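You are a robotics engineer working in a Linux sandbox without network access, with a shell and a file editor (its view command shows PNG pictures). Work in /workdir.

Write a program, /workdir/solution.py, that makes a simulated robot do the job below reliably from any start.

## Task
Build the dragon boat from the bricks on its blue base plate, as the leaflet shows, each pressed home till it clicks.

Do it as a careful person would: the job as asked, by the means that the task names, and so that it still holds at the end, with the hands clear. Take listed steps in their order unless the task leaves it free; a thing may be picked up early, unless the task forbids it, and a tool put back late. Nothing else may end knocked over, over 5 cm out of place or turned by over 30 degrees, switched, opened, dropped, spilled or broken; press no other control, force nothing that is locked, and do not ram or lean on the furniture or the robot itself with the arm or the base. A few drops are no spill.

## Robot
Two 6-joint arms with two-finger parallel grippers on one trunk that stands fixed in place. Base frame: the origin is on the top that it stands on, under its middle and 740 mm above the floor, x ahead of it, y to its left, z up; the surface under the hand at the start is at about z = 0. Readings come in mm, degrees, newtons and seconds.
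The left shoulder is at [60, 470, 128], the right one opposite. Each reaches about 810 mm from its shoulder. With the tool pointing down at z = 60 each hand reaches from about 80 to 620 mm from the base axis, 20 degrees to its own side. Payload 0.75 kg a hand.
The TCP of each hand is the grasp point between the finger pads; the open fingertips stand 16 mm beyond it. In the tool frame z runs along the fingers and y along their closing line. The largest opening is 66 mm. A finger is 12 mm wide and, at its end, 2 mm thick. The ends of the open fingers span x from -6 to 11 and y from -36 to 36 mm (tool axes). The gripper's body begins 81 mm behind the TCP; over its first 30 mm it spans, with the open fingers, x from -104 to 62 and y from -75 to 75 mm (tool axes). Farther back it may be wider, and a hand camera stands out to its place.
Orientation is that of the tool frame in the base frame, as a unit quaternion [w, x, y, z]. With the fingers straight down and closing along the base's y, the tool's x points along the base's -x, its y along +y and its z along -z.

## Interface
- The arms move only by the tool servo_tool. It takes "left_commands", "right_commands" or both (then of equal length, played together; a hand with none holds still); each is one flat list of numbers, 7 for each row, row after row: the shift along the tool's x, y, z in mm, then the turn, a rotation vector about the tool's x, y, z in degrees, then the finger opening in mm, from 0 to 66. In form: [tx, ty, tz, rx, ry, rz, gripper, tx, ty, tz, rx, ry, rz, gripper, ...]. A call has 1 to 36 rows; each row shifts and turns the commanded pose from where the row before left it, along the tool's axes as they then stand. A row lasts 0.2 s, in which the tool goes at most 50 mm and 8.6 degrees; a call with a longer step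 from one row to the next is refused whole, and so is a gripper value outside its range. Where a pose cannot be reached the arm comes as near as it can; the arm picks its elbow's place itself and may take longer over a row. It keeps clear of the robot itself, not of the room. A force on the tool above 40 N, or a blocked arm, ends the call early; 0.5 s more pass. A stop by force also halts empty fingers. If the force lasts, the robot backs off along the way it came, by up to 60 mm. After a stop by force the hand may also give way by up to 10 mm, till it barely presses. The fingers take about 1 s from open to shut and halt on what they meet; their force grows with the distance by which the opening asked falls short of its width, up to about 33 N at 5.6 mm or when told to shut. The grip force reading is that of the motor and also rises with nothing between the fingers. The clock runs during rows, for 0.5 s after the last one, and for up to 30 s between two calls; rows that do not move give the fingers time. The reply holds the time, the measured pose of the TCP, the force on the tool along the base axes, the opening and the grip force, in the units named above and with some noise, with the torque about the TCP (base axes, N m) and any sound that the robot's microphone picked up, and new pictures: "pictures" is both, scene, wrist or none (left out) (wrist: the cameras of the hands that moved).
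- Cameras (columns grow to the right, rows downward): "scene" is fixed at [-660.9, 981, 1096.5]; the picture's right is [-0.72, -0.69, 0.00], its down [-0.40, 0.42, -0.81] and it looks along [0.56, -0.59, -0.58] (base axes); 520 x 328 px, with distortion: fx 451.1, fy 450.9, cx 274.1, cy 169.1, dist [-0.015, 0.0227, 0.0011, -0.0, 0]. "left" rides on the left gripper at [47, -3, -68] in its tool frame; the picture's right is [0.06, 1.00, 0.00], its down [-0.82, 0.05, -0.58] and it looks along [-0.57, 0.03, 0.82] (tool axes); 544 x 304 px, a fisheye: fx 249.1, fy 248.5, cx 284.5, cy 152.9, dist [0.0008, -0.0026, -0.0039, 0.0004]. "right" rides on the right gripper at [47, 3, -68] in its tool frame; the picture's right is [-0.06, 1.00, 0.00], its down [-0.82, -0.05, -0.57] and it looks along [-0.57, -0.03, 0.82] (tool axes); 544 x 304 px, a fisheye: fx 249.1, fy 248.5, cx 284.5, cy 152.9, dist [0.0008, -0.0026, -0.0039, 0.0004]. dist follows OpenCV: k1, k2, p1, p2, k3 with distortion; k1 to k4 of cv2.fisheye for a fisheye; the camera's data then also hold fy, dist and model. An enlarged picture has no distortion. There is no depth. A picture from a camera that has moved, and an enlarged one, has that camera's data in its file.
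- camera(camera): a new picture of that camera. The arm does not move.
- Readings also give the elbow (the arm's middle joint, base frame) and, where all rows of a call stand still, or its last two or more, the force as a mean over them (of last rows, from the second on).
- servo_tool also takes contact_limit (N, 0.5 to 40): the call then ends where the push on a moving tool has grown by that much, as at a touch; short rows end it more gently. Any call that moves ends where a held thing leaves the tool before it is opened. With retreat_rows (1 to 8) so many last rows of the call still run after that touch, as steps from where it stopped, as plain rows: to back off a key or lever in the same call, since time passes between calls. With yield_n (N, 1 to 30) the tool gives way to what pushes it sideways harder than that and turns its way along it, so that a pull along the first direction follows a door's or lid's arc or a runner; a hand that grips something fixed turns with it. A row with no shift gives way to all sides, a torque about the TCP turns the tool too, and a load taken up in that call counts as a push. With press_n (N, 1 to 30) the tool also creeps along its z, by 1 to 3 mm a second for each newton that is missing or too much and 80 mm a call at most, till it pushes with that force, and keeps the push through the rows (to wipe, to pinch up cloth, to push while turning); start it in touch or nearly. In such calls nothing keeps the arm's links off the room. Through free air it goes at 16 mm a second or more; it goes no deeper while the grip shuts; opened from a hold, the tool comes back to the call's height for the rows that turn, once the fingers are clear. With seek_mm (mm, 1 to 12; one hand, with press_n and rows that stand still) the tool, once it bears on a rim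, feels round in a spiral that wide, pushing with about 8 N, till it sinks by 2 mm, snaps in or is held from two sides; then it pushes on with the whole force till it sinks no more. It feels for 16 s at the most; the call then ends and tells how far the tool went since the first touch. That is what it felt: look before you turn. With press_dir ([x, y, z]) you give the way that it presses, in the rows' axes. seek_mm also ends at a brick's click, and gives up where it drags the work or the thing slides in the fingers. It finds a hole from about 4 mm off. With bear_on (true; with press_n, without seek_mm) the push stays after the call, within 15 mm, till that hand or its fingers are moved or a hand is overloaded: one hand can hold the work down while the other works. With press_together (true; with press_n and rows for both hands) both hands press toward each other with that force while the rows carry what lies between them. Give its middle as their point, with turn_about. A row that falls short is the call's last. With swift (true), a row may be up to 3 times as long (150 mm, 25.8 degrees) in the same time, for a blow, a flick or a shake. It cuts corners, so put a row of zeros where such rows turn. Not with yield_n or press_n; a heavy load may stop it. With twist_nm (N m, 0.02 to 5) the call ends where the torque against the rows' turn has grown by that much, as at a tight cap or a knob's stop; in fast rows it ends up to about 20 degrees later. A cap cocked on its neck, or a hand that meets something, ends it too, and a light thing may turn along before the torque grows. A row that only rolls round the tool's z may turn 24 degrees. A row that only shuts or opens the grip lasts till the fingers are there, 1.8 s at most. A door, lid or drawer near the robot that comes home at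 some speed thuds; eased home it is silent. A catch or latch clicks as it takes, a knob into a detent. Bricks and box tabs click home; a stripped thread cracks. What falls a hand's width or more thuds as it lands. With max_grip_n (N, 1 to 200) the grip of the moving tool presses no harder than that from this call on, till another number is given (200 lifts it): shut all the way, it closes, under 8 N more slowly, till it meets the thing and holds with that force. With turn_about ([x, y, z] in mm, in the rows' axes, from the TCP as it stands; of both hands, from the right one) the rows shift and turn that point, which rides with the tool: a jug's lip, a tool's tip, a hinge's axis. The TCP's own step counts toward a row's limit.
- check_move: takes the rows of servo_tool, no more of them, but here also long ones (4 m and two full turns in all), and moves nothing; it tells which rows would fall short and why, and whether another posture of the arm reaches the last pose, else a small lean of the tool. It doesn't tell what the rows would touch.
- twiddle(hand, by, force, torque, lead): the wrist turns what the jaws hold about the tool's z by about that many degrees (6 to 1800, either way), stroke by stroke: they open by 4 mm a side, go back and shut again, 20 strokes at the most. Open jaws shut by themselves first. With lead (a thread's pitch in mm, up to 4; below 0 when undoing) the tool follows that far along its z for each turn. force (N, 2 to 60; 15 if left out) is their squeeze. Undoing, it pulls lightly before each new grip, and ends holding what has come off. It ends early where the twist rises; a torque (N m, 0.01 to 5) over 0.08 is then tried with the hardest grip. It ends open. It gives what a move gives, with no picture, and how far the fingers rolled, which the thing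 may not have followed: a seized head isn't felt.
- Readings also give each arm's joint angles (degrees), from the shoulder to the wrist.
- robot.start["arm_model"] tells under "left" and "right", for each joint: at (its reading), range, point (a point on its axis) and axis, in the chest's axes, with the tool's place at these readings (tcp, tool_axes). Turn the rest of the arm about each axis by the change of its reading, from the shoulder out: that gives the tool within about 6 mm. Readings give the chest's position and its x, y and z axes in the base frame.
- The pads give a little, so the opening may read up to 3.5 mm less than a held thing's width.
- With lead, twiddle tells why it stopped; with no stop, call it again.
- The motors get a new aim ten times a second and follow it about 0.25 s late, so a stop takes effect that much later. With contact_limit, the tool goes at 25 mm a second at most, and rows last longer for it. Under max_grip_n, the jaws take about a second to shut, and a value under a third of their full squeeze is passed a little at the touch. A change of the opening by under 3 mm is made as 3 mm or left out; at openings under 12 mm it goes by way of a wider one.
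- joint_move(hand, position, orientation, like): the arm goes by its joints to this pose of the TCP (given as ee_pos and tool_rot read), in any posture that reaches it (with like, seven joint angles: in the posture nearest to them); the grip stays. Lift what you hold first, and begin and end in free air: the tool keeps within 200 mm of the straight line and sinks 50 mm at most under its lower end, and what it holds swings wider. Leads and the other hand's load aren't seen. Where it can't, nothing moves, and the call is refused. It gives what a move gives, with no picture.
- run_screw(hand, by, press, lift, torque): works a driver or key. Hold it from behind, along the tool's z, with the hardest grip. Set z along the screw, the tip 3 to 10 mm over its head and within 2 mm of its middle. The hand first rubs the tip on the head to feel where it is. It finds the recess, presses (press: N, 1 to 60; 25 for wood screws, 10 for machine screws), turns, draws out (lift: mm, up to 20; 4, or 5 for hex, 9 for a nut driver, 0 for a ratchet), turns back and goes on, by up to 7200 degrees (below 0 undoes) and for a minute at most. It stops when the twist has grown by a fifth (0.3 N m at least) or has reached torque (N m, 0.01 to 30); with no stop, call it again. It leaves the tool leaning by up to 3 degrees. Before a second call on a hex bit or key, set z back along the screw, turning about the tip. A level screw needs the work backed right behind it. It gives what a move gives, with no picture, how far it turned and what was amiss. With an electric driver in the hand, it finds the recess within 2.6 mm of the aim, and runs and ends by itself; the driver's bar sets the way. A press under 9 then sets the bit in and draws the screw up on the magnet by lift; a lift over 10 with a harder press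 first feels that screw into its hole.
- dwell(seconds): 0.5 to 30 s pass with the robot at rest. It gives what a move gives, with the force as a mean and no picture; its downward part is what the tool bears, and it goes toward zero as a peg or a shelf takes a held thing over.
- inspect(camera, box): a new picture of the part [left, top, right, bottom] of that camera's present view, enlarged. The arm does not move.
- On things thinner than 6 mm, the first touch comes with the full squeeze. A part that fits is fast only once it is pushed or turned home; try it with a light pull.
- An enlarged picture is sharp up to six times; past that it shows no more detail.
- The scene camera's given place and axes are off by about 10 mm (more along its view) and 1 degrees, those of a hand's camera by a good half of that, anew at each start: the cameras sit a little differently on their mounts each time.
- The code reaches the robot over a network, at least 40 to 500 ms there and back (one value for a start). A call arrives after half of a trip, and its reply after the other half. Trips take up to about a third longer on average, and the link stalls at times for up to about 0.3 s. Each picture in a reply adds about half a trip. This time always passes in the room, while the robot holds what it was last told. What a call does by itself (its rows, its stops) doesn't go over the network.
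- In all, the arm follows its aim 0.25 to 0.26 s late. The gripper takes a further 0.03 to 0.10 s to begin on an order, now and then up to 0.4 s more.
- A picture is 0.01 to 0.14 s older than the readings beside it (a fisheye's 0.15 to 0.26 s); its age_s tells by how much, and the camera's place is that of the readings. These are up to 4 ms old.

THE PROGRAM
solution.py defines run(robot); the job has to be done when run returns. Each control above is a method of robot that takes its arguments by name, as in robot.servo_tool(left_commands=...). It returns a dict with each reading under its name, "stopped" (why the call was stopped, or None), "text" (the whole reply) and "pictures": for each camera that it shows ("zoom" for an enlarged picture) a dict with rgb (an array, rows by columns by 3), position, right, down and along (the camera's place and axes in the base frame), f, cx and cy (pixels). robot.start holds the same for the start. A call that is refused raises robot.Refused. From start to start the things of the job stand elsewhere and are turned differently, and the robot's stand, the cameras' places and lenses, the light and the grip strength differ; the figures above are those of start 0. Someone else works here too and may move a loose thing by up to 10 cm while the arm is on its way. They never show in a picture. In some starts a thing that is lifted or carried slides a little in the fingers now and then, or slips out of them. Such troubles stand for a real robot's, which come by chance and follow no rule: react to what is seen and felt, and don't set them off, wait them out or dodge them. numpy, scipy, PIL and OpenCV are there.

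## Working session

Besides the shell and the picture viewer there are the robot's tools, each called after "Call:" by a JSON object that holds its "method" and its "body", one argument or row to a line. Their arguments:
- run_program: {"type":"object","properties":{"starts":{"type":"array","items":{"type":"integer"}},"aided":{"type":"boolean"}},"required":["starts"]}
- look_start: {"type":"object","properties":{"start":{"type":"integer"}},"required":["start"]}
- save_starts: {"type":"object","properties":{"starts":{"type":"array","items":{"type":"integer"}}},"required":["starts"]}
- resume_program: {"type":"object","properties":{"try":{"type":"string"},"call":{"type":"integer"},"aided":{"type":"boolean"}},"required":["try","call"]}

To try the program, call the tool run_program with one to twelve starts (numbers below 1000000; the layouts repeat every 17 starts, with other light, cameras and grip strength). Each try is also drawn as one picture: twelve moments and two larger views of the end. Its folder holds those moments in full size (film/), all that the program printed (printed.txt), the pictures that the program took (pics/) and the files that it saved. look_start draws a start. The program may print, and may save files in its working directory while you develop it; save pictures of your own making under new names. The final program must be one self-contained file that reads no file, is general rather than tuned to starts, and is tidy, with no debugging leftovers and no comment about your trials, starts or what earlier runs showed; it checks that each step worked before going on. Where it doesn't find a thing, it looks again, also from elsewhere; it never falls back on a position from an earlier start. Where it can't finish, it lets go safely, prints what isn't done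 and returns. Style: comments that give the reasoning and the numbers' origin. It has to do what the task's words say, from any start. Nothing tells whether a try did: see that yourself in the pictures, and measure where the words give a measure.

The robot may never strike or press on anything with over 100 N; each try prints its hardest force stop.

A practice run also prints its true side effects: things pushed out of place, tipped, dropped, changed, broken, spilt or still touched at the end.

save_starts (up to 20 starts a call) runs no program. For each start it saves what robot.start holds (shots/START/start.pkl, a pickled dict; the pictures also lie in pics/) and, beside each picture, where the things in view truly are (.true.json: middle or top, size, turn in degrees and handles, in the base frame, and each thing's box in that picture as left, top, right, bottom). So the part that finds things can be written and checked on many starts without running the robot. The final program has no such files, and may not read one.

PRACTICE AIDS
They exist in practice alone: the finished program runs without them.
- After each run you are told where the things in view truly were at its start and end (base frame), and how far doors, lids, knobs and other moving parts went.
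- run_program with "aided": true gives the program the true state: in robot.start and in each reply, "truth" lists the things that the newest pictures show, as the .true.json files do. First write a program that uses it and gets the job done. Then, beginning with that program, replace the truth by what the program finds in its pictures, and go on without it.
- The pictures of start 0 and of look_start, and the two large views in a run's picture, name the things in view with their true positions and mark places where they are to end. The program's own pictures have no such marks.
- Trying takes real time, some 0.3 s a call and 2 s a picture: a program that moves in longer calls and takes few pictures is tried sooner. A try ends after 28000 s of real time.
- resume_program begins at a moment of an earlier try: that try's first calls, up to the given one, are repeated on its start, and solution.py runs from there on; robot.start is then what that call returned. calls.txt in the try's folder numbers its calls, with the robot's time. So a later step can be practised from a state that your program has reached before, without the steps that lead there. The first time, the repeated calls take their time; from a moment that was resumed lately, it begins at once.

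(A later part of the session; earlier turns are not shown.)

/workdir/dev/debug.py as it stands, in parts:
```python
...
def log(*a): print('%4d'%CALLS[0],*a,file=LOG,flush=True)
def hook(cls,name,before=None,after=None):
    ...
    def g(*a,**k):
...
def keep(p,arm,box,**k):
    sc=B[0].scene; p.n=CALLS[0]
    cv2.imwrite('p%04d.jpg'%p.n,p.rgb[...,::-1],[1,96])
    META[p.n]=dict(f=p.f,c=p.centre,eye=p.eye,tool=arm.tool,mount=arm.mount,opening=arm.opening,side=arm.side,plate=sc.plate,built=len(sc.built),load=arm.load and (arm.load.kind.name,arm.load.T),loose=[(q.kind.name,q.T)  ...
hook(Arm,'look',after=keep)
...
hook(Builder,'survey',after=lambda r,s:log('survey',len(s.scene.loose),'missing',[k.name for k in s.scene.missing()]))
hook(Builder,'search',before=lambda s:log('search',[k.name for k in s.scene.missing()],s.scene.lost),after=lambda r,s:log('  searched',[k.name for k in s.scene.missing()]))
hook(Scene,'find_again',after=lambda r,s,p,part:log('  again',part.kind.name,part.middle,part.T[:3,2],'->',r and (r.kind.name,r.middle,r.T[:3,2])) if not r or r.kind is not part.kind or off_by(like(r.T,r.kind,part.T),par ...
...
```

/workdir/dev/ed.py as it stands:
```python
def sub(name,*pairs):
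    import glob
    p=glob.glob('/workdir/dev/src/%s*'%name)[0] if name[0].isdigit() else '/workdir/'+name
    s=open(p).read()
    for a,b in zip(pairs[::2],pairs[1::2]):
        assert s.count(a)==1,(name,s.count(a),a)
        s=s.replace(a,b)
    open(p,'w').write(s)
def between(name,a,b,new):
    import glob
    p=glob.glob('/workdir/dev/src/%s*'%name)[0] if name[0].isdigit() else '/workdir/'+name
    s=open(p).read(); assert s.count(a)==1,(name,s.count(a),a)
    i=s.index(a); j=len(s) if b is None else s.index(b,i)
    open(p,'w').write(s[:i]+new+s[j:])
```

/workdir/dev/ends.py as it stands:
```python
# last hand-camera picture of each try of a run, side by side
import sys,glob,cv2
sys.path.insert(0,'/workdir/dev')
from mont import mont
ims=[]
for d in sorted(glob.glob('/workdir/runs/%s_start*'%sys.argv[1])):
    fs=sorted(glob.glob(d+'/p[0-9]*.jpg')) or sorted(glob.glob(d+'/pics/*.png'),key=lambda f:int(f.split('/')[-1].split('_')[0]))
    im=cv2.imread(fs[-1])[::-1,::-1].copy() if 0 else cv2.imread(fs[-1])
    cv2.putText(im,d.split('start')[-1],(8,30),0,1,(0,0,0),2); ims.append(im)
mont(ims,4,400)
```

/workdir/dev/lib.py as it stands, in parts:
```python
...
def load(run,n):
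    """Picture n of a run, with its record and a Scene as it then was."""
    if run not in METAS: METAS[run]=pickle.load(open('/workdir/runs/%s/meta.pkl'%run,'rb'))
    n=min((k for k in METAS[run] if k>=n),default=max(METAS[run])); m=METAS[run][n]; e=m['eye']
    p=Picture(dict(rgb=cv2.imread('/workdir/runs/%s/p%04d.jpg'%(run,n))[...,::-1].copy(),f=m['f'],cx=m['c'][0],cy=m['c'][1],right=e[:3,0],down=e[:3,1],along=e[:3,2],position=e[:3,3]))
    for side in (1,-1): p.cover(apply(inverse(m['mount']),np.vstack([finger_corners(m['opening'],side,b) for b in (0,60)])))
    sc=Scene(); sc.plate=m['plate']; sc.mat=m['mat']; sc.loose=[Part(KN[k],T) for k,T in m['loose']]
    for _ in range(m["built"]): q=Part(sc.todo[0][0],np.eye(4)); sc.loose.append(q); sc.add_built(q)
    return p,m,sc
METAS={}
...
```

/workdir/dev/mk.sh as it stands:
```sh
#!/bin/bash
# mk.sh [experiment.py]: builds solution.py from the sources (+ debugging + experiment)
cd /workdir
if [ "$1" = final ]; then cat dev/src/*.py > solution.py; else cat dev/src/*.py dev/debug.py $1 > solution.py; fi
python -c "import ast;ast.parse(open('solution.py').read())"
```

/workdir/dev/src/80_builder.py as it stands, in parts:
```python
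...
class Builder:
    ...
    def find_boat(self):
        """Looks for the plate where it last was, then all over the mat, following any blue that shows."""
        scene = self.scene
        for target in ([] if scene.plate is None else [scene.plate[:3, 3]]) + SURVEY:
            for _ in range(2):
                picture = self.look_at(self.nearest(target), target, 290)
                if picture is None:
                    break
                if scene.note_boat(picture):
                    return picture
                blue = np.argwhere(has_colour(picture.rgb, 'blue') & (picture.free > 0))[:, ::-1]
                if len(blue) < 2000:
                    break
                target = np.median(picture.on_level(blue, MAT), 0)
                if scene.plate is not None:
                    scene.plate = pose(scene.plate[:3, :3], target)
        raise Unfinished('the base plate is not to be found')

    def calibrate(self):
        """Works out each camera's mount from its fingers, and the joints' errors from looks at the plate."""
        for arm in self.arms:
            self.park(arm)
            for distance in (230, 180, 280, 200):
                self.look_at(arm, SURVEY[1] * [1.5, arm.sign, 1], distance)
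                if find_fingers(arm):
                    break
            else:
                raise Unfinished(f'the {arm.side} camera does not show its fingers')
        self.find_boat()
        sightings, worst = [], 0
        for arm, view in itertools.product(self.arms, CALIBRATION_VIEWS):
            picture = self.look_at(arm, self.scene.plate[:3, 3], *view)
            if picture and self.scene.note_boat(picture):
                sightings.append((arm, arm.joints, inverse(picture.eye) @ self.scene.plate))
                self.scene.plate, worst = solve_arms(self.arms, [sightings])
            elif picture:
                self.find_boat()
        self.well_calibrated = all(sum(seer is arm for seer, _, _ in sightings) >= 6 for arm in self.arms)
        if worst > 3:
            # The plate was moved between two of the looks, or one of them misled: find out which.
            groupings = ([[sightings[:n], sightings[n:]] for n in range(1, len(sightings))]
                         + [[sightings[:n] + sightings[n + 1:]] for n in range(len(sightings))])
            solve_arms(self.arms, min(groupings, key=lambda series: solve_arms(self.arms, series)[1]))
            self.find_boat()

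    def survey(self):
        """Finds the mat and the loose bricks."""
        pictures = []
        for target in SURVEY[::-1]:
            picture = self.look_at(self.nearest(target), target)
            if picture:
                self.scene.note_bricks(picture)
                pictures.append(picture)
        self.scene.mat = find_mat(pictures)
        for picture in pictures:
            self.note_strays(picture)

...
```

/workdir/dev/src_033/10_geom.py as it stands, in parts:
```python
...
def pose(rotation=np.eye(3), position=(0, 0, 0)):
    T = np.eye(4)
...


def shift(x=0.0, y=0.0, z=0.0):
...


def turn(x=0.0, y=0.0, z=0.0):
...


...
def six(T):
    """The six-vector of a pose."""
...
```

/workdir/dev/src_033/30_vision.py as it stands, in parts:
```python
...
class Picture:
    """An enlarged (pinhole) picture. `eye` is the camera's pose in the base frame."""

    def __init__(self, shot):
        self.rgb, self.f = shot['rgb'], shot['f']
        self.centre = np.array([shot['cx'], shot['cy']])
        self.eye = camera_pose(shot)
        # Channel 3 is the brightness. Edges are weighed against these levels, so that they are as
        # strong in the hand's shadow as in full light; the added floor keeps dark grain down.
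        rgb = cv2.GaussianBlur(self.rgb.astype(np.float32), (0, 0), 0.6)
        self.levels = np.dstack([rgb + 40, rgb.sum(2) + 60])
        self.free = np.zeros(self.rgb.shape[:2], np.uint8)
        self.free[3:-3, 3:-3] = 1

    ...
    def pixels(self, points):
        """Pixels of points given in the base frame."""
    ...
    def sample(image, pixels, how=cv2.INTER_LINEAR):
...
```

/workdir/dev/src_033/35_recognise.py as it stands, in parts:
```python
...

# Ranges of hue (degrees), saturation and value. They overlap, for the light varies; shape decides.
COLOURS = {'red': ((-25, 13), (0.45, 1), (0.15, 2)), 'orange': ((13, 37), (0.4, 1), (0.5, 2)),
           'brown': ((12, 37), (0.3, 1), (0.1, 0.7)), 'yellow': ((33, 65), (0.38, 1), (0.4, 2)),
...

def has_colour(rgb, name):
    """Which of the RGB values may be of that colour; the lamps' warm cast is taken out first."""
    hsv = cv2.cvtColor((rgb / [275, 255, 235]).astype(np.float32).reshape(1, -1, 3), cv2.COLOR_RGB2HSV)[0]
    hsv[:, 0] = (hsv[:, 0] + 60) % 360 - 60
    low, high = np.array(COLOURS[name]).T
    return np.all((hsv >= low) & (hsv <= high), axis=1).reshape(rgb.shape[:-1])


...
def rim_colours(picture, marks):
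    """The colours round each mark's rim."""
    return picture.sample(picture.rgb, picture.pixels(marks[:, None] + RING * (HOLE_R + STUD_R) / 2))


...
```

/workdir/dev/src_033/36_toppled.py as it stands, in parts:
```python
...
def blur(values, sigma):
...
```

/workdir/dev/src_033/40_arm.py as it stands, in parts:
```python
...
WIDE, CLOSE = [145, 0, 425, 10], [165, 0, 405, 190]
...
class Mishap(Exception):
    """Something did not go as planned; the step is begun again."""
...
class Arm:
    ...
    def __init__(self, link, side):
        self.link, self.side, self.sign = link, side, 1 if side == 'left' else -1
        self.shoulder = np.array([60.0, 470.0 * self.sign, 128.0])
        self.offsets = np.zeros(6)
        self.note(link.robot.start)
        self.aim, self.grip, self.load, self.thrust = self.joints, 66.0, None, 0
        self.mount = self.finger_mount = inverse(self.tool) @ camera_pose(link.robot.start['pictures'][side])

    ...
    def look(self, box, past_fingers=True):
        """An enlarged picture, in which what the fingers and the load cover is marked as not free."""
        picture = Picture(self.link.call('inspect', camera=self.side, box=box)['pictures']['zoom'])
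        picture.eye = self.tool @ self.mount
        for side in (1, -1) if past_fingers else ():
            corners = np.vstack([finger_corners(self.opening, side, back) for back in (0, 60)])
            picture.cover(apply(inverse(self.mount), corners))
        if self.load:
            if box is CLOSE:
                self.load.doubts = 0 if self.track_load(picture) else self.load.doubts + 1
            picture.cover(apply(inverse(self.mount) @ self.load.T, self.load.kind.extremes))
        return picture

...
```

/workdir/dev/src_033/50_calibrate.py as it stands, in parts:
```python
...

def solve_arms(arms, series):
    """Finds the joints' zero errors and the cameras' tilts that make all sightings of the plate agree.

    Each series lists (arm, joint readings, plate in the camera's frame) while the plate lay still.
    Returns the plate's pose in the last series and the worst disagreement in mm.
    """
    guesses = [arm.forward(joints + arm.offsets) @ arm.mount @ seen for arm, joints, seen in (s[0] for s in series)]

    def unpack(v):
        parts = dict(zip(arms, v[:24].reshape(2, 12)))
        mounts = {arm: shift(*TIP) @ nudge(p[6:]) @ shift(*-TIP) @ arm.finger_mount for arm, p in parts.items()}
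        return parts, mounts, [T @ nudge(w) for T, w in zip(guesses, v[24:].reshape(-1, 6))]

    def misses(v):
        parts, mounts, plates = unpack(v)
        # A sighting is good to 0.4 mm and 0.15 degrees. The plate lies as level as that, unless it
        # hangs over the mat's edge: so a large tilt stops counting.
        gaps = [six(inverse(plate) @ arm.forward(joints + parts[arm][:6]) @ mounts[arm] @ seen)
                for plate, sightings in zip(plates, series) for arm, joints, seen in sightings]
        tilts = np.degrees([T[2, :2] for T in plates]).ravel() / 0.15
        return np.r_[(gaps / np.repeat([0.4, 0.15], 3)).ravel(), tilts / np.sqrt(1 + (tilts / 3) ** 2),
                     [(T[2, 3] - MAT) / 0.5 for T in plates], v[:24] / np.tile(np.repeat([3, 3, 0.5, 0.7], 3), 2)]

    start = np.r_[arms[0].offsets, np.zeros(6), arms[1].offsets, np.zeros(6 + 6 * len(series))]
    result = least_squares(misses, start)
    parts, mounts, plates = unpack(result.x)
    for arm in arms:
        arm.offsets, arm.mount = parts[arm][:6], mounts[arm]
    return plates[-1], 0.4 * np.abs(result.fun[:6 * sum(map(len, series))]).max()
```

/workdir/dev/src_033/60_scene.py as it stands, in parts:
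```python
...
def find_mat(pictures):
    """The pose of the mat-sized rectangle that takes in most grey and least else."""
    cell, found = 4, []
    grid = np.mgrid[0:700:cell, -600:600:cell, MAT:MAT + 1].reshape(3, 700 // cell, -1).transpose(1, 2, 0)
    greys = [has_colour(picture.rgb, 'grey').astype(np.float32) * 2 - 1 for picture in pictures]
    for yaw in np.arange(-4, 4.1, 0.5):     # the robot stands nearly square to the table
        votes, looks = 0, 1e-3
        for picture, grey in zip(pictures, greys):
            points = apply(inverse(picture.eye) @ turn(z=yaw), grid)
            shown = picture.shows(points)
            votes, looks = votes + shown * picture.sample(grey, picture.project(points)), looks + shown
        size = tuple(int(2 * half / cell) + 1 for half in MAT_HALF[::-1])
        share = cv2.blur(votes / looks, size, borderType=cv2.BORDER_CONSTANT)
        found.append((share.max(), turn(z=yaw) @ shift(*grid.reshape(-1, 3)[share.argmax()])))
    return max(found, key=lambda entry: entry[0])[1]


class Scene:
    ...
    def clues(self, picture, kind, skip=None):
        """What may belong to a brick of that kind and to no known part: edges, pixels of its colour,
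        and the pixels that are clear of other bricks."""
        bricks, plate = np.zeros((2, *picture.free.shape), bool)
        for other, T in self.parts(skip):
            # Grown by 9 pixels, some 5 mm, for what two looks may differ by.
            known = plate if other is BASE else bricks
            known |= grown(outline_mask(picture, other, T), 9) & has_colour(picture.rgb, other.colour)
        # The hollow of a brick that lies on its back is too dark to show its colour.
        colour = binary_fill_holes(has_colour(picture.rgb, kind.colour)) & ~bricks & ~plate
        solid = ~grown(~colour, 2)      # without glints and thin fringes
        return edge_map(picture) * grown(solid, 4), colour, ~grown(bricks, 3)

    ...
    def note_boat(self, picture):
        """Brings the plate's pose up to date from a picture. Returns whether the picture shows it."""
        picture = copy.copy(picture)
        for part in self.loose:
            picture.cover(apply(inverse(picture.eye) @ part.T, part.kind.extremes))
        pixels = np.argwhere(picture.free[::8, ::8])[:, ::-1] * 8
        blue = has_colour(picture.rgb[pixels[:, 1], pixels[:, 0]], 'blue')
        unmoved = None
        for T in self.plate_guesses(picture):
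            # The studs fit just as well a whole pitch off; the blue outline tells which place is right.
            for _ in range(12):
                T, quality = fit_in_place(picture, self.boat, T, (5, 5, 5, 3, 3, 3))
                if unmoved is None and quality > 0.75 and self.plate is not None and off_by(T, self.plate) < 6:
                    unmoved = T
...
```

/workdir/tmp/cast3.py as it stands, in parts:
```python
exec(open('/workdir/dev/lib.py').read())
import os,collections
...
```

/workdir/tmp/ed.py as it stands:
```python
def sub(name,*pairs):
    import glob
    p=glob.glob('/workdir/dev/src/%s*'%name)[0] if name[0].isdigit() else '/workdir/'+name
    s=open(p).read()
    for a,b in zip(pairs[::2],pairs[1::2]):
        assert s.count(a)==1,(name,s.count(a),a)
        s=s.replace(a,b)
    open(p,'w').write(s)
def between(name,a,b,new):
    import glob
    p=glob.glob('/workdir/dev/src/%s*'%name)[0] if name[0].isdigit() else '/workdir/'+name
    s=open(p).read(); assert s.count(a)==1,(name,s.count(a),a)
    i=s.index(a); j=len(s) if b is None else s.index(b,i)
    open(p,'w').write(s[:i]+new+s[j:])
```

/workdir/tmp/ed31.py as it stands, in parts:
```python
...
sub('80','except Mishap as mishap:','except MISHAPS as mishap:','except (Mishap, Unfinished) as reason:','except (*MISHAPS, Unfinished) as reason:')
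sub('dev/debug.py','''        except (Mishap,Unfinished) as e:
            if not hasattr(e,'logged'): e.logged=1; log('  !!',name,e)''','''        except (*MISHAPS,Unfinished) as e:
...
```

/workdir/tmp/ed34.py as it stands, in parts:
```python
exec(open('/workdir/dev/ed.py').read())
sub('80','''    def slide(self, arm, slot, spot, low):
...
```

```bash
cd /workdir && python - <<'E'
exec(open('/workdir/dev/ed.py').read())
sub('30', '''    """An enlarged (pinhole) picture. `eye` is the camera's pose in the base frame."""

    def __init__(self, shot):
        self.rgb, self.f = shot['rgb'], shot['f']
''', '''    """An enlarged (pinhole) picture. `eye` is the camera's pose in the base frame, and `colours` are
    the pixels with the cast of the camera and the light taken out by `gains`."""

    def __init__(self, shot, gains):
        self.rgb, self.colours, self.f = shot['rgb'], shot['rgb'] * np.float32(gains), shot['f']
''')
sub('35', '''# Ranges of hue (degrees), saturation and value. They overlap, for the light varies; shape decides.
''', '''# Ranges of hue (degrees), saturation and value, in a picture that has the mat as a neutral grey of the value GREY.
# They overlap, for shadows and glare vary; shape decides.
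GREY = 0.58
''', '''def has_colour(rgb, name):
    """Which of the RGB values may be of that colour; the lamps' warm cast is taken out first."""
    hsv = cv2.cvtColor((rgb / [275, 255, 235]).astype(np.float32).reshape(1, -1, 3), cv2.COLOR_RGB2HSV)[0]
''', '''def has_colour(rgb, name):
    """Which of the balanced RGB values may be of that colour."""
    hsv = cv2.cvtColor(rgb.reshape(1, -1, 3), cv2.COLOR_RGB2HSV)[0]
''', 'picture.sample(picture.rgb, picture.pixels(marks', 'picture.sample(picture.colours, picture.pixels(marks')
sub('40', '''        self.offsets = np.zeros(6)
''', '''        self.offsets, self.gains = np.zeros(6), 1 / 255
''', '''box=box)['pictures']['zoom'])''', '''box=box)['pictures']['zoom'], self.gains)''')
sub('50', '''def solve_arms(''', '''def balance_colours(arm):
    """Sets the gains of a camera that looks at the mat. Cameras differ by up to a seventh in the ratios
    of their colours, and by two fifths in brightness."""
    picture = arm.look(WIDE)
    rgb = np.float32(picture.rgb[picture.free > 0])
    # The mat fills most of the view, and under any cast it is less colourful than the bricks and the table.
    saturation = np.ptp(rgb, axis=1) / (rgb.max(1) + 1)
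    arm.gains = GREY / np.median(rgb[saturation <= np.median(saturation)], 0)


def solve_arms(''')
sub('60', "has_colour(picture.rgb, 'grey')", "has_colour(picture.colours, 'grey')",
 "has_colour(picture.rgb, other.colour)", "has_colour(picture.colours, other.colour)",
 "has_colour(picture.rgb, kind.colour)", "has_colour(picture.colours, kind.colour)",
 "has_colour(picture.rgb[pixels", "has_colour(picture.colours[pixels",
 '''    """The pose of the mat-sized rectangle that takes in most grey and least else."""''',
 '''    """The pose of the mat-sized rectangle that takes in most grey and least else, and by what share of it
    the grey outweighs the rest."""''',
 '''        found.append((share.max(), turn(z=yaw) @ shift(*grid.reshape(-1, 3)[share.argmax()])))
    return max(found, key=lambda entry: entry[0])[1]''',
 '''        found.append((turn(z=yaw) @ shift(*grid.reshape(-1, 3)[share.argmax()]), share.max()))
    return max(found, key=lambda entry: entry[1])''')
sub('80', "has_colour(picture.rgb, 'blue')", "has_colour(picture.colours, 'blue')",
'''        """Works out each camera's mount from its fingers, and the joints' errors from looks at the plate."""''',
'''        """Works out each camera's mount from its fingers and its cast from the mat, and then the joints' errors
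        from looks at the plate."""''',
'''camera does not show its fingers')
''', '''camera does not show its fingers')
            balance_colours(arm)
''', '''        self.scene.mat = find_mat(pictures)
''', '''        mat, share = find_mat(pictures)
        if share < 0.3:     # it is about 0.6 with the bricks and the plate on the mat
            raise Mishap('the mat does not show')
        self.scene.mat = mat
''')
s=open('dev/lib.py').read()
s=s.replace("position=e[:3,3]))","position=e[:3,3]),m.get('gains',1/np.array([275,255,235])))"); open('dev/lib.py','w').write(s)
s=open('dev/debug.py').read()
s=s.replace("offsets=arm.offsets)","offsets=arm.offsets,gains=arm.gains)").replace("hook(Builder,'search',","hook(None,'find_mat',after=lambda r,p:log('mat',six(r[0]),'share %.2f'%r[1],'greys',[GREY/a.gains for a in B[0].arms]))\nhook(Builder,'search',"); open('dev/debug.py','w').write(s)
E
cat > tmp/mat1.py <<'E'
exec(open('/workdir/dev/lib.py').read())
import os
def gains_of(p):
    rgb=np.float32(p.rgb[p.free>0]); s=np.ptp(rgb,axis=1)/(rgb.max(1)+1)
    return GREY/np.median(rgb[s<=np.median(s)],0)
d='/workdir/runs/033_start257223/pics/'
def pic(n,g):
    j=json.load(open(d+'%03d_zoom.json'%n)); j['rgb']=cv2.imread(d+'%03d_zoom.png'%n)[...,::-1].copy(); return Picture(j,g)
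old=1/np.array([275,255,235])
for gl,gr in ((old,old),(gains_of(pic(7,old)),gains_of(pic(13,old)))):
    T,s=find_mat([pic(n,gr) for n in (87,90,93,95,98,101)]+[pic(n,gl) for n in (106,108,110,113,116,118)]); print('257223',six(T),s)
for run in [os.path.basename(d) for d in sorted(glob.glob('/workdir/runs/03[02]*'))]:
    M=pickle.load(open('/workdir/runs/%s/meta.pkl'%run,'rb')); g={}
    for side in ('left','right'): g[side]=gains_of(load(run,[n for n in sorted(M) if M[n]['side']==side][0])[0])
    ns=[n for n in sorted(M) if M[n]['mat'] is None and n<130][-12:]; ps=[]
    for n in ns:
        M[n]['gains']=g[M[n]['side']]; METAS[run]=M; ps.append(load(run,n)[0])
    T,s=find_mat(ps); was=next(M[n]['mat'] for n in sorted(M) if M[n]['mat'] is not None)
    print(run,six(T)[[0,1,5]],'was',six(was)[[0,1,5]],'%.2f'%s)
E
python tmp/mat1.py
```

```text
257223 [293.72 501.71   9.     0.     0.     4.  ] 0.06355758284465182
257223 [316.   8.   9.   0.   0.   0.] 0.42716785965354853
030_start109 [320.   0.   0.] was [320.   0.   0.] 0.53
030_start53 [324.02   1.66   1.  ] was [324.02   1.66   1.  ] 0.53
030_start56 [312.  12.   0.] was [312.  12.   0.] 0.50
030_start63 [308.37   5.24  -2.  ] was [308.4    2.55  -2.5 ] 0.49
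030_start65 [320.02   1.21  -0.5 ] was [320.02   1.21  -0.5 ] 0.52
030_start67 [315.57 -50.76  -0.5 ] was [311.57 -50.72  -0.5 ] 0.59
030_start68 [328.02  -1.14   0.5 ] was [328.02  -1.14   0.5 ] 0.50
030_start69 [324.02  -1.17   0.5 ] was [324.02  -1.17   0.5 ] 0.62
030_start72 [316. -52.   0.] was [316. -52.   0.] 0.62
030_start76 [312.  20.   0.] was [312.  20.   0.] 0.53
030_start77 [315.99   2.76   0.5 ] was [315.99   2.76   0.5 ] 0.62
030_start79 [ 326.27 -101.71   -1.  ] was [ 323.12 -102.82   -0.5 ] 0.58
032_start100009 [312.02   1.28  -0.5 ] was [312.02   1.28  -0.5 ] 0.52
032_start110010 [308.02   1.38   1.  ] was [308.02   1.38   1.  ] 0.50
032_start120011 [312.2   21.28  -0.5 ] was [312.2   21.28  -0.5 ] 0.54
032_start130012 [324.   0.   0.] was [324.   0.   0.] 0.51
032_start20001 [315.99   2.76   0.5 ] was [315.99   2.76   0.5 ] 0.61
032_start30002 [320.02   1.21  -0.5 ] was [320.   0.   0.] 0.52
032_start40003 [324.02   1.66   1.  ] was [324.02   1.66   1.  ] 0.52
032_start50004 [324.   0.   0.] was [324.   0.   0.] 0.53
032_start60005 [308.4    2.55  -2.5 ] was [308.4    2.55  -2.5 ] 0.49
032_start70006 [328.   0.   0.] was [328.   0.   0.] 0.51
032_start80007 [312.  12.   0.] was [312.  12.   0.] 0.49
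032_start90008 [320.  -4.   0.] was [320.  -4.   0.] 0.50
```

```bash
cd /workdir && python - <<'E'
exec(open('/workdir/dev/ed.py').read())
sub('80', "if share < 0.3:     # it is about 0.6 with", "if share < 0.25:    # it is about 0.5 with")
E
```

```text
(no output)
```

Call:
{"method": "save_starts", "body": {
  "starts": [600021,600022,600023,600024,600025,600026,600027,600028,600029,600030,600031,600032,600033,600034,600035,600036,600037,600038,600039,600040]
}}

```text
shots/600021: start.pkl, pics/000_scene.true.json, pics/000_right.true.json, pics/000_left.true.json
shots/600022: start.pkl, pics/000_scene.true.json, pics/000_right.true.json, pics/000_left.true.json
shots/600023: start.pkl, pics/000_scene.true.json, pics/000_right.true.json, pics/000_left.true.json
shots/600024: start.pkl, pics/000_scene.true.json, pics/000_right.true.json, pics/000_left.true.json
shots/600025: start.pkl, pics/000_scene.true.json, pics/000_right.true.json, pics/000_left.true.json
shots/600026: start.pkl, pics/000_scene.true.json, pics/000_right.true.json, pics/000_left.true.json
shots/600027: start.pkl, pics/000_scene.true.json, pics/000_right.true.json, pics/000_left.true.json
shots/600028: start.pkl, pics/000_scene.true.json, pics/000_right.true.json, pics/000_left.true.json
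shots/600029: start.pkl, pics/000_scene.true.json, pics/000_right.true.json, pics/000_left.true.json
shots/600030: start.pkl, pics/000_scene.true.json, pics/000_right.true.json, pics/000_left.true.json
shots/600031: start.pkl, pics/000_scene.true.json, pics/000_right.true.json, pics/000_left.true.json
shots/600032: start.pkl, pics/000_scene.true.json, pics/000_right.true.json, pics/000_left.true.json
shots/600033: start.pkl, pics/000_scene.true.json, pics/000_right.true.json, pics/000_left.true.json
shots/600034: start.pkl, pics/000_scene.true.json, pics/000_right.true.json, pics/000_left.true.json
shots/600035: start.pkl, pics/000_scene.true.json, pics/000_right.true.json, pics/000_left.true.json
shots/600036: start.pkl, pics/000_scene.true.json, pics/000_right.true.json, pics/000_left.true.json
shots/600037: start.pkl, pics/000_scene.true.json, pics/000_right.true.json, pics/000_left.true.json
shots/600038: start.pkl, pics/000_scene.true.json, pics/000_right.true.json, pics/000_left.true.json
shots/600039: start.pkl, pics/000_scene.true.json, pics/000_right.true.json, pics/000_left.true.json
shots/600040: start.pkl, pics/000_scene.true.json, pics/000_right.true.json, pics/000_left.true.json
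```

Call:
{"method": "save_starts", "body": {
  "starts": [600041,600042,600043,600044,600045,600046,600047,600048,600049,600050,600051,600052,600053,600054,600055,600056,600057,600058,600059,600060]
}}

```text
shots/600041: start.pkl, pics/000_scene.true.json, pics/000_right.true.json, pics/000_left.true.json
shots/600042: start.pkl, pics/000_scene.true.json, pics/000_right.true.json, pics/000_left.true.json
shots/600043: start.pkl, pics/000_scene.true.json, pics/000_right.true.json, pics/000_left.true.json
shots/600044: start.pkl, pics/000_scene.true.json, pics/000_right.true.json, pics/000_left.true.json
shots/600045: start.pkl, pics/000_scene.true.json, pics/000_right.true.json, pics/000_left.true.json
shots/600046: start.pkl, pics/000_scene.true.json, pics/000_right.true.json, pics/000_left.true.json
shots/600047: start.pkl, pics/000_scene.true.json, pics/000_right.true.json, pics/000_left.true.json
shots/600048: start.pkl, pics/000_scene.true.json, pics/000_right.true.json, pics/000_left.true.json
shots/600049: start.pkl, pics/000_scene.true.json, pics/000_right.true.json, pics/000_left.true.json
shots/600050: start.pkl, pics/000_scene.true.json, pics/000_right.true.json, pics/000_left.true.json
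shots/600051: start.pkl, pics/000_scene.true.json, pics/000_right.true.json, pics/000_left.true.json
shots/600052: start.pkl, pics/000_scene.true.json, pics/000_right.true.json, pics/000_left.true.json
shots/600053: start.pkl, pics/000_scene.true.json, pics/000_right.true.json, pics/000_left.true.json
shots/600054: start.pkl, pics/000_scene.true.json, pics/000_right.true.json, pics/000_left.true.json
shots/600055: start.pkl, pics/000_scene.true.json, pics/000_right.true.json, pics/000_left.true.json
shots/600056: start.pkl, pics/000_scene.true.json, pics/000_right.true.json, pics/000_left.true.json
shots/600057: start.pkl, pics/000_scene.true.json, pics/000_right.true.json, pics/000_left.true.json
shots/600058: start.pkl, pics/000_scene.true.json, pics/000_right.true.json, pics/000_left.true.json
shots/600059: start.pkl, pics/000_scene.true.json, pics/000_right.true.json, pics/000_left.true.json
shots/600060: start.pkl, pics/000_scene.true.json, pics/000_right.true.json, pics/000_left.true.json
```

Call:
{"method": "save_starts", "body": {
  "starts": [600061,600062,600063,600064,600065,600066,600067,600068,600069,600070,600071,600072,600073,600074,600075,600076,600077,600078,600079,600080]
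}}

```text
shots/600061: start.pkl, pics/000_scene.true.json, pics/000_right.true.json, pics/000_left.true.json
shots/600062: start.pkl, pics/000_scene.true.json, pics/000_right.true.json, pics/000_left.true.json
shots/600063: start.pkl, pics/000_scene.true.json, pics/000_right.true.json, pics/000_left.true.json
shots/600064: start.pkl, pics/000_scene.true.json, pics/000_right.true.json, pics/000_left.true.json
shots/600065: start.pkl, pics/000_scene.true.json, pics/000_right.true.json, pics/000_left.true.json
shots/600066: start.pkl, pics/000_scene.true.json, pics/000_right.true.json, pics/000_left.true.json
shots/600067: start.pkl, pics/000_scene.true.json, pics/000_right.true.json, pics/000_left.true.json
shots/600068: start.pkl, pics/000_scene.true.json, pics/000_right.true.json, pics/000_left.true.json
shots/600069: start.pkl, pics/000_scene.true.json, pics/000_right.true.json, pics/000_left.true.json
shots/600070: start.pkl, pics/000_scene.true.json, pics/000_right.true.json, pics/000_left.true.json
shots/600071: start.pkl, pics/000_scene.true.json, pics/000_right.true.json, pics/000_left.true.json
shots/600072: start.pkl, pics/000_scene.true.json, pics/000_right.true.json, pics/000_left.true.json
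shots/600073: start.pkl, pics/000_scene.true.json, pics/000_right.true.json, pics/000_left.true.json
shots/600074: start.pkl, pics/000_scene.true.json, pics/000_right.true.json, pics/000_left.true.json
shots/600075: start.pkl, pics/000_scene.true.json, pics/000_right.true.json, pics/000_left.true.json
shots/600076: start.pkl, pics/000_scene.true.json, pics/000_right.true.json, pics/000_left.true.json
shots/600077: start.pkl, pics/000_scene.true.json, pics/000_right.true.json, pics/000_left.true.json
shots/600078: start.pkl, pics/000_scene.true.json, pics/000_right.true.json, pics/000_left.true.json
shots/600079: start.pkl, pics/000_scene.true.json, pics/000_right.true.json, pics/000_left.true.json
shots/600080: start.pkl, pics/000_scene.true.json, pics/000_right.true.json, pics/000_left.true.json
```

Call:
{"method": "save_starts", "body": {
  "starts": [600081,600082,600083,600084,600085,600086,600087,600088,600089,600090,600091,600092,600093,600094,600095,600096,600097,600098,600099,600100]
}}

```text
shots/600081: start.pkl, pics/000_scene.true.json, pics/000_right.true.json, pics/000_left.true.json
shots/600082: start.pkl, pics/000_scene.true.json, pics/000_right.true.json, pics/000_left.true.json
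shots/600083: start.pkl, pics/000_scene.true.json, pics/000_right.true.json, pics/000_left.true.json
shots/600084: start.pkl, pics/000_scene.true.json, pics/000_right.true.json, pics/000_left.true.json
shots/600085: start.pkl, pics/000_scene.true.json, pics/000_right.true.json, pics/000_left.true.json
shots/600086: start.pkl, pics/000_scene.true.json, pics/000_right.true.json, pics/000_left.true.json
shots/600087: start.pkl, pics/000_scene.true.json, pics/000_right.true.json, pics/000_left.true.json
shots/600088: start.pkl, pics/000_scene.true.json, pics/000_right.true.json, pics/000_left.true.json
shots/600089: start.pkl, pics/000_scene.true.json, pics/000_right.true.json, pics/000_left.true.json
shots/600090: start.pkl, pics/000_scene.true.json, pics/000_right.true.json, pics/000_left.true.json
shots/600091: start.pkl, pics/000_scene.true.json, pics/000_right.true.json, pics/000_left.true.json
shots/600092: start.pkl, pics/000_scene.true.json, pics/000_right.true.json, pics/000_left.true.json
shots/600093: start.pkl, pics/000_scene.true.json, pics/000_right.true.json, pics/000_left.true.json
shots/600094: start.pkl, pics/000_scene.true.json, pics/000_right.true.json, pics/000_left.true.json
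shots/600095: start.pkl, pics/000_scene.true.json, pics/000_right.true.json, pics/000_left.true.json
shots/600096: start.pkl, pics/000_scene.true.json, pics/000_right.true.json, pics/000_left.true.json
shots/600097: start.pkl, pics/000_scene.true.json, pics/000_right.true.json, pics/000_left.true.json
shots/600098: start.pkl, pics/000_scene.true.json, pics/000_right.true.json, pics/000_left.true.json
shots/600099: start.pkl, pics/000_scene.true.json, pics/000_right.true.json, pics/000_left.true.json
shots/600100: start.pkl, pics/000_scene.true.json, pics/000_right.true.json, pics/000_left.true.json
```

Call:
{"method": "save_starts", "body": {
  "starts": [600101,600102,600103,600104,600105,600106,600107,600108,600109,600110,600111,600112,600113,600114,600115,600116,600117,600118,600119,600120]
}}

```text
shots/600101: start.pkl, pics/000_scene.true.json, pics/000_right.true.json, pics/000_left.true.json
shots/600102: start.pkl, pics/000_scene.true.json, pics/000_right.true.json, pics/000_left.true.json
shots/600103: start.pkl, pics/000_scene.true.json, pics/000_right.true.json, pics/000_left.true.json
shots/600104: start.pkl, pics/000_scene.true.json, pics/000_right.true.json, pics/000_left.true.json
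shots/600105: start.pkl, pics/000_scene.true.json, pics/000_right.true.json, pics/000_left.true.json
shots/600106: start.pkl, pics/000_scene.true.json, pics/000_right.true.json, pics/000_left.true.json
shots/600107: start.pkl, pics/000_scene.true.json, pics/000_right.true.json, pics/000_left.true.json
shots/600108: start.pkl, pics/000_scene.true.json, pics/000_right.true.json, pics/000_left.true.json
shots/600109: start.pkl, pics/000_scene.true.json, pics/000_right.true.json, pics/000_left.true.json
shots/600110: start.pkl, pics/000_scene.true.json, pics/000_right.true.json, pics/000_left.true.json
shots/600111: start.pkl, pics/000_scene.true.json, pics/000_right.true.json, pics/000_left.true.json
shots/600112: start.pkl, pics/000_scene.true.json, pics/000_right.true.json, pics/000_left.true.json
shots/600113: start.pkl, pics/000_scene.true.json, pics/000_right.true.json, pics/000_left.true.json
shots/600114: start.pkl, pics/000_scene.true.json, pics/000_right.true.json, pics/000_left.true.json
shots/600115: start.pkl, pics/000_scene.true.json, pics/000_right.true.json, pics/000_left.true.json
shots/600116: start.pkl, pics/000_scene.true.json, pics/000_right.true.json, pics/000_left.true.json
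shots/600117: start.pkl, pics/000_scene.true.json, pics/000_right.true.json, pics/000_left.true.json
shots/600118: start.pkl, pics/000_scene.true.json, pics/000_right.true.json, pics/000_left.true.json
shots/600119: start.pkl, pics/000_scene.true.json, pics/000_right.true.json, pics/000_left.true.json
shots/600120: start.pkl, pics/000_scene.true.json, pics/000_right.true.json, pics/000_left.true.json
```

Call:
{"method": "save_starts", "body": {
  "starts": [600121,600122,600123,600124,600125,600126,600127,600128,600129,600130,600131,600132,600133,600134,600135,600136,600137,600138,600139,600140]
}}

```text
shots/600121: start.pkl, pics/000_scene.true.json, pics/000_right.true.json, pics/000_left.true.json
shots/600122: start.pkl, pics/000_scene.true.json, pics/000_right.true.json, pics/000_left.true.json
shots/600123: start.pkl, pics/000_scene.true.json, pics/000_right.true.json, pics/000_left.true.json
shots/600124: start.pkl, pics/000_scene.true.json, pics/000_right.true.json, pics/000_left.true.json
shots/600125: start.pkl, pics/000_scene.true.json, pics/000_right.true.json, pics/000_left.true.json
shots/600126: start.pkl, pics/000_scene.true.json, pics/000_right.true.json, pics/000_left.true.json
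shots/600127: start.pkl, pics/000_scene.true.json, pics/000_right.true.json, pics/000_left.true.json
shots/600128: start.pkl, pics/000_scene.true.json, pics/000_right.true.json, pics/000_left.true.json
shots/600129: start.pkl, pics/000_scene.true.json, pics/000_right.true.json, pics/000_left.true.json
shots/600130: start.pkl, pics/000_scene.true.json, pics/000_right.true.json, pics/000_left.true.json
shots/600131: start.pkl, pics/000_scene.true.json, pics/000_right.true.json, pics/000_left.true.json
shots/600132: start.pkl, pics/000_scene.true.json, pics/000_right.true.json, pics/000_left.true.json
shots/600133: start.pkl, pics/000_scene.true.json, pics/000_right.true.json, pics/000_left.true.json
shots/600134: start.pkl, pics/000_scene.true.json, pics/000_right.true.json, pics/000_left.true.json
shots/600135: start.pkl, pics/000_scene.true.json, pics/000_right.true.json, pics/000_left.true.json
shots/600136: start.pkl, pics/000_scene.true.json, pics/000_right.true.json, pics/000_left.true.json
shots/600137: start.pkl, pics/000_scene.true.json, pics/000_right.true.json, pics/000_left.true.json
shots/600138: start.pkl, pics/000_scene.true.json, pics/000_right.true.json, pics/000_left.true.json
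shots/600139: start.pkl, pics/000_scene.true.json, pics/000_right.true.json, pics/000_left.true.json
shots/600140: start.pkl, pics/000_scene.true.json, pics/000_right.true.json, pics/000_left.true.json
```

Call:
{"method": "save_starts", "body": {
  "starts": [600141,600142,600143,600144,600145,600146,600147,600148,600149,600150,600151,600152,600153,600154,600155,600156,600157,600158,600159,600160]
}}

```text
shots/600141: start.pkl, pics/000_scene.true.json, pics/000_right.true.json, pics/000_left.true.json
shots/600142: start.pkl, pics/000_scene.true.json, pics/000_right.true.json, pics/000_left.true.json
shots/600143: start.pkl, pics/000_scene.true.json, pics/000_right.true.json, pics/000_left.true.json
shots/600144: start.pkl, pics/000_scene.true.json, pics/000_right.true.json, pics/000_left.true.json
shots/600145: start.pkl, pics/000_scene.true.json, pics/000_right.true.json, pics/000_left.true.json
shots/600146: start.pkl, pics/000_scene.true.json, pics/000_right.true.json, pics/000_left.true.json
shots/600147: start.pkl, pics/000_scene.true.json, pics/000_right.true.json, pics/000_left.true.json
shots/600148: start.pkl, pics/000_scene.true.json, pics/000_right.true.json, pics/000_left.true.json
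shots/600149: start.pkl, pics/000_scene.true.json, pics/000_right.true.json, pics/000_left.true.json
shots/600150: start.pkl, pics/000_scene.true.json, pics/000_right.true.json, pics/000_left.true.json
shots/600151: start.pkl, pics/000_scene.true.json, pics/000_right.true.json, pics/000_left.true.json
shots/600152: start.pkl, pics/000_scene.true.json, pics/000_right.true.json, pics/000_left.true.json
shots/600153: start.pkl, pics/000_scene.true.json, pics/000_right.true.json, pics/000_left.true.json
shots/600154: start.pkl, pics/000_scene.true.json, pics/000_right.true.json, pics/000_left.true.json
shots/600155: start.pkl, pics/000_scene.true.json, pics/000_right.true.json, pics/000_left.true.json
shots/600156: start.pkl, pics/000_scene.true.json, pics/000_right.true.json, pics/000_left.true.json
shots/600157: start.pkl, pics/000_scene.true.json, pics/000_right.true.json, pics/000_left.true.json
shots/600158: start.pkl, pics/000_scene.true.json, pics/000_right.true.json, pics/000_left.true.json
shots/600159: start.pkl, pics/000_scene.true.json, pics/000_right.true.json, pics/000_left.true.json
shots/600160: start.pkl, pics/000_scene.true.json, pics/000_right.true.json, pics/000_left.true.json
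```

```bash
cd /workdir && cat > tmp/cast4.py <<'E'
exec(open('/workdir/dev/lib.py').read())
rows={}
for d in sorted(glob.glob('/workdir/shots/600*')):
    S=pickle.load(open(d+'/start.pkl','rb')); st=d.split('/')[-1]
    for side in ('left','right'):
        p=S['pictures'][side]; rgb=p['rgb']; c=rgb[20:200,120:430].astype(np.float32)
        s=np.ptp(cv2.blur(c,(5,5)),axis=2)/(c.max(2)+1); m=(c.max(2)>60)&(c.max(2)<253); m&=s<np.quantile(s[m],0.3)
        col=np.median(c[m],0); g=c.mean(2); noise=1.48*np.median(np.abs(g-cv2.blur(g,(3,3)))[m])/col[1]*148
        lg=np.log(g+10); sharp=np.quantile(np.hypot(cv2.Sobel(lg,5,1,0),cv2.Sobel(lg,5,0,1)),0.995)/np.quantile(np.hypot(*[cv2.Sobel(cv2.GaussianBlur(lg,(0,0),2),5,*o) for o in((1,0),(0,1))]),0.995)
        w,x,y,z=S[side+'_tool_rot']; T=pose(Rotation.from_quat([x,y,z,w]).as_matrix(),S[side+'_ee_pos'])
        rows[st,side]=np.r_[col[0]/col[1],col[2]/col[1],col[1],noise,sharp,p['f'],p['cx'],p['cy']]
A=np.array(list(rows.values())); K=list(rows)
print(len(A),'mean',A.mean(0),'sd',A.std(0))
for j,name in enumerate(('R/G','B/G','G','noise','sharp','f','cx','cy')):
    o=np.argsort(A[:,j]); print(name)
    for i in list(o[:3 if j<5 else 1])+list(o[-3 if j<5 else -1:]): print('  ',K[i],int(K[i][0])%17,A[i])
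E
python tmp/cast4.py
```

```text
320 mean [  1.08   0.93 166.5    0.92   2.29 249.1  284.5  152.9 ] sd [ 0.04  0.03 19.56  0.34  0.21  0.    0.    0.  ]
R/G
   ('600146', 'right') 12 [  0.92   1.03 177.     1.15   2.07 249.1  284.5  152.9 ]
   ('600145', 'right') 11 [  0.98   0.97 193.     0.67   2.52 249.1  284.5  152.9 ]
   ('600147', 'right') 13 [  1.01   0.96 164.     1.43   2.35 249.1  284.5  152.9 ]
   ('600038', 'right') 6 [  1.22   0.86 147.     1.16   2.35 249.1  284.5  152.9 ]
   ('600158', 'right') 7 [  1.22   0.85 160.     0.86   2.74 249.1  284.5  152.9 ]
   ('600115', 'right') 15 [  1.29   0.87 187.     0.87   2.18 249.1  284.5  152.9 ]
B/G
   ('600150', 'left') 16 [  1.14   0.74 155.     1.73   2.23 249.1  284.5  152.9 ]
   ('600065', 'left') 16 [  1.15   0.79 131.     1.49   2.16 249.1  284.5  152.9 ]
   ('600158', 'right') 7 [  1.22   0.85 160.     0.86   2.74 249.1  284.5  152.9 ]
   ('600025', 'left') 10 [  1.08   1.02 169.     0.67   2.13 249.1  284.5  152.9 ]
   ('600025', 'right') 10 [  1.03   1.03 189.     0.6    2.18 249.1  284.5  152.9 ]
   ('600146', 'right') 12 [  0.92   1.03 177.     1.15   2.07 249.1  284.5  152.9 ]
G
   ('600016', 'left') 1 [  1.08   0.94 109.     1.71   2.02 249.1  284.5  152.9 ]
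   ('600153', 'right') 2 [  1.12   0.92 119.     0.82   2.39 249.1  284.5  152.9 ]
   ('600091', 'right') 8 [  1.08   0.97 125.     0.84   2.18 249.1  284.5  152.9 ]
   ('600131', 'left') 14 [  1.09   0.94 215.     0.64   2.59 249.1  284.5  152.9 ]
   ('600107', 'right') 7 [  1.09   0.93 223.     0.55   2.17 249.1  284.5  152.9 ]
   ('600028', 'right') 13 [  1.08   0.93 226.     0.93   2.39 249.1  284.5  152.9 ]
noise
   ('600056', 'right') 7 [  1.06   0.98 210.     0.39   2.25 249.1  284.5  152.9 ]
   ('600084', 'right') 1 [  1.1    0.93 187.     0.39   2.11 249.1  284.5  152.9 ]
   ('600055', 'right') 6 [  1.07   0.98 183.     0.4    2.41 249.1  284.5  152.9 ]
   ('600125', 'left') 8 [  1.07   0.88 141.     1.78   2.55 249.1  284.5  152.9 ]
   ('600032', 'right') 0 [  1.12   0.93 145.     1.85   2.53 249.1  284.5  152.9 ]
   ('600110', 'left') 10 [  1.07   0.95 140.     1.85   2.1  249.1  284.5  152.9 ]
sharp
   ('600006', 'left') 8 [  1.08   0.96 177.     0.64   1.83 249.1  284.5  152.9 ]
   ('600047', 'left') 15 [  1.09   0.96 178.     1.55   1.85 249.1  284.5  152.9 ]
   ('600160', 'left') 9 [  1.09   0.95 171.     0.76   1.89 249.1  284.5  152.9 ]
   ('600043', 'right') 11 [  1.07   0.95 192.     1.18   2.84 249.1  284.5  152.9 ]
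   ('600044', 'right') 12 [  1.08   0.95 169.     1.3    2.85 249.1  284.5  152.9 ]
   ('600119', 'right') 2 [  1.06   0.94 170.     0.81   2.86 249.1  284.5  152.9 ]
f
   ('600001', 'left') 3 [  1.1    0.89 140.     0.93   2.13 249.1  284.5  152.9 ]
   ('600160', 'right') 9 [  1.02   0.96 171.     0.66   2.51 249.1  284.5  152.9 ]
cx
   ('600001', 'left') 3 [  1.1    0.89 140.     0.93   2.13 249.1  284.5  152.9 ]
   ('600160', 'right') 9 [  1.02   0.96 171.     0.66   2.51 249.1  284.5  152.9 ]
cy
   ('600001', 'left') 3 [  1.1    0.89 140.     0.93   2.13 249.1  284.5  152.9 ]
   ('600160', 'right') 9 [  1.02   0.96 171.     0.66   2.51 249.1  284.5  152.9 ]
```

```bash
cd /workdir && cat dev/exp/full.py; dev/mk.sh dev/exp/full.py && cp -r dev/src dev/src_034; cat dev/sum.py; python dev/ends.py 033
```

```text
LIMIT[:]=[21,4000,16]
import sys,re,glob
for d in sorted(glob.glob('runs/%s*'%sys.argv[1])):
    out=[];print(d[5:],end=': ')
    for l in open(d+'/log.txt'):
        w=l.split()
        if len(w)<2: continue
        if w[1]=='press': out.append(' %s%s:'%(w[0],w[2][0].upper()))
        if w[1]=='touch': out.append('t')
        if w[1]=='rub': out.append('R' if w[2]=='*' else 'r')
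        if w[1]=='push': out.append('p')
        if w[1]=='BUILT': out.append('#%s'%w[2]+('' if w[-3]==w[2] else '(fast%s)'%w[-3]))
        if w[1]=='!!': out.append(' [%s !%s]'%(w[0],' '.join(w[3:])[-34:]))
        if w[1] in('put_down','carry_plate','search','tamp','DROP','SHOVE'): out.append(' <%s %s>'%(w[0],w[1]))
        if w[1]=='send' and "['heard: click']" not in l: out.append(' {%s %s}'%(w[0],l[l.index('[')+1:].strip()[:60]))
        if w[1]=='cpu': out.append(' cpu'+w[2]+' '+w[3])
    print(''.join(out))
```

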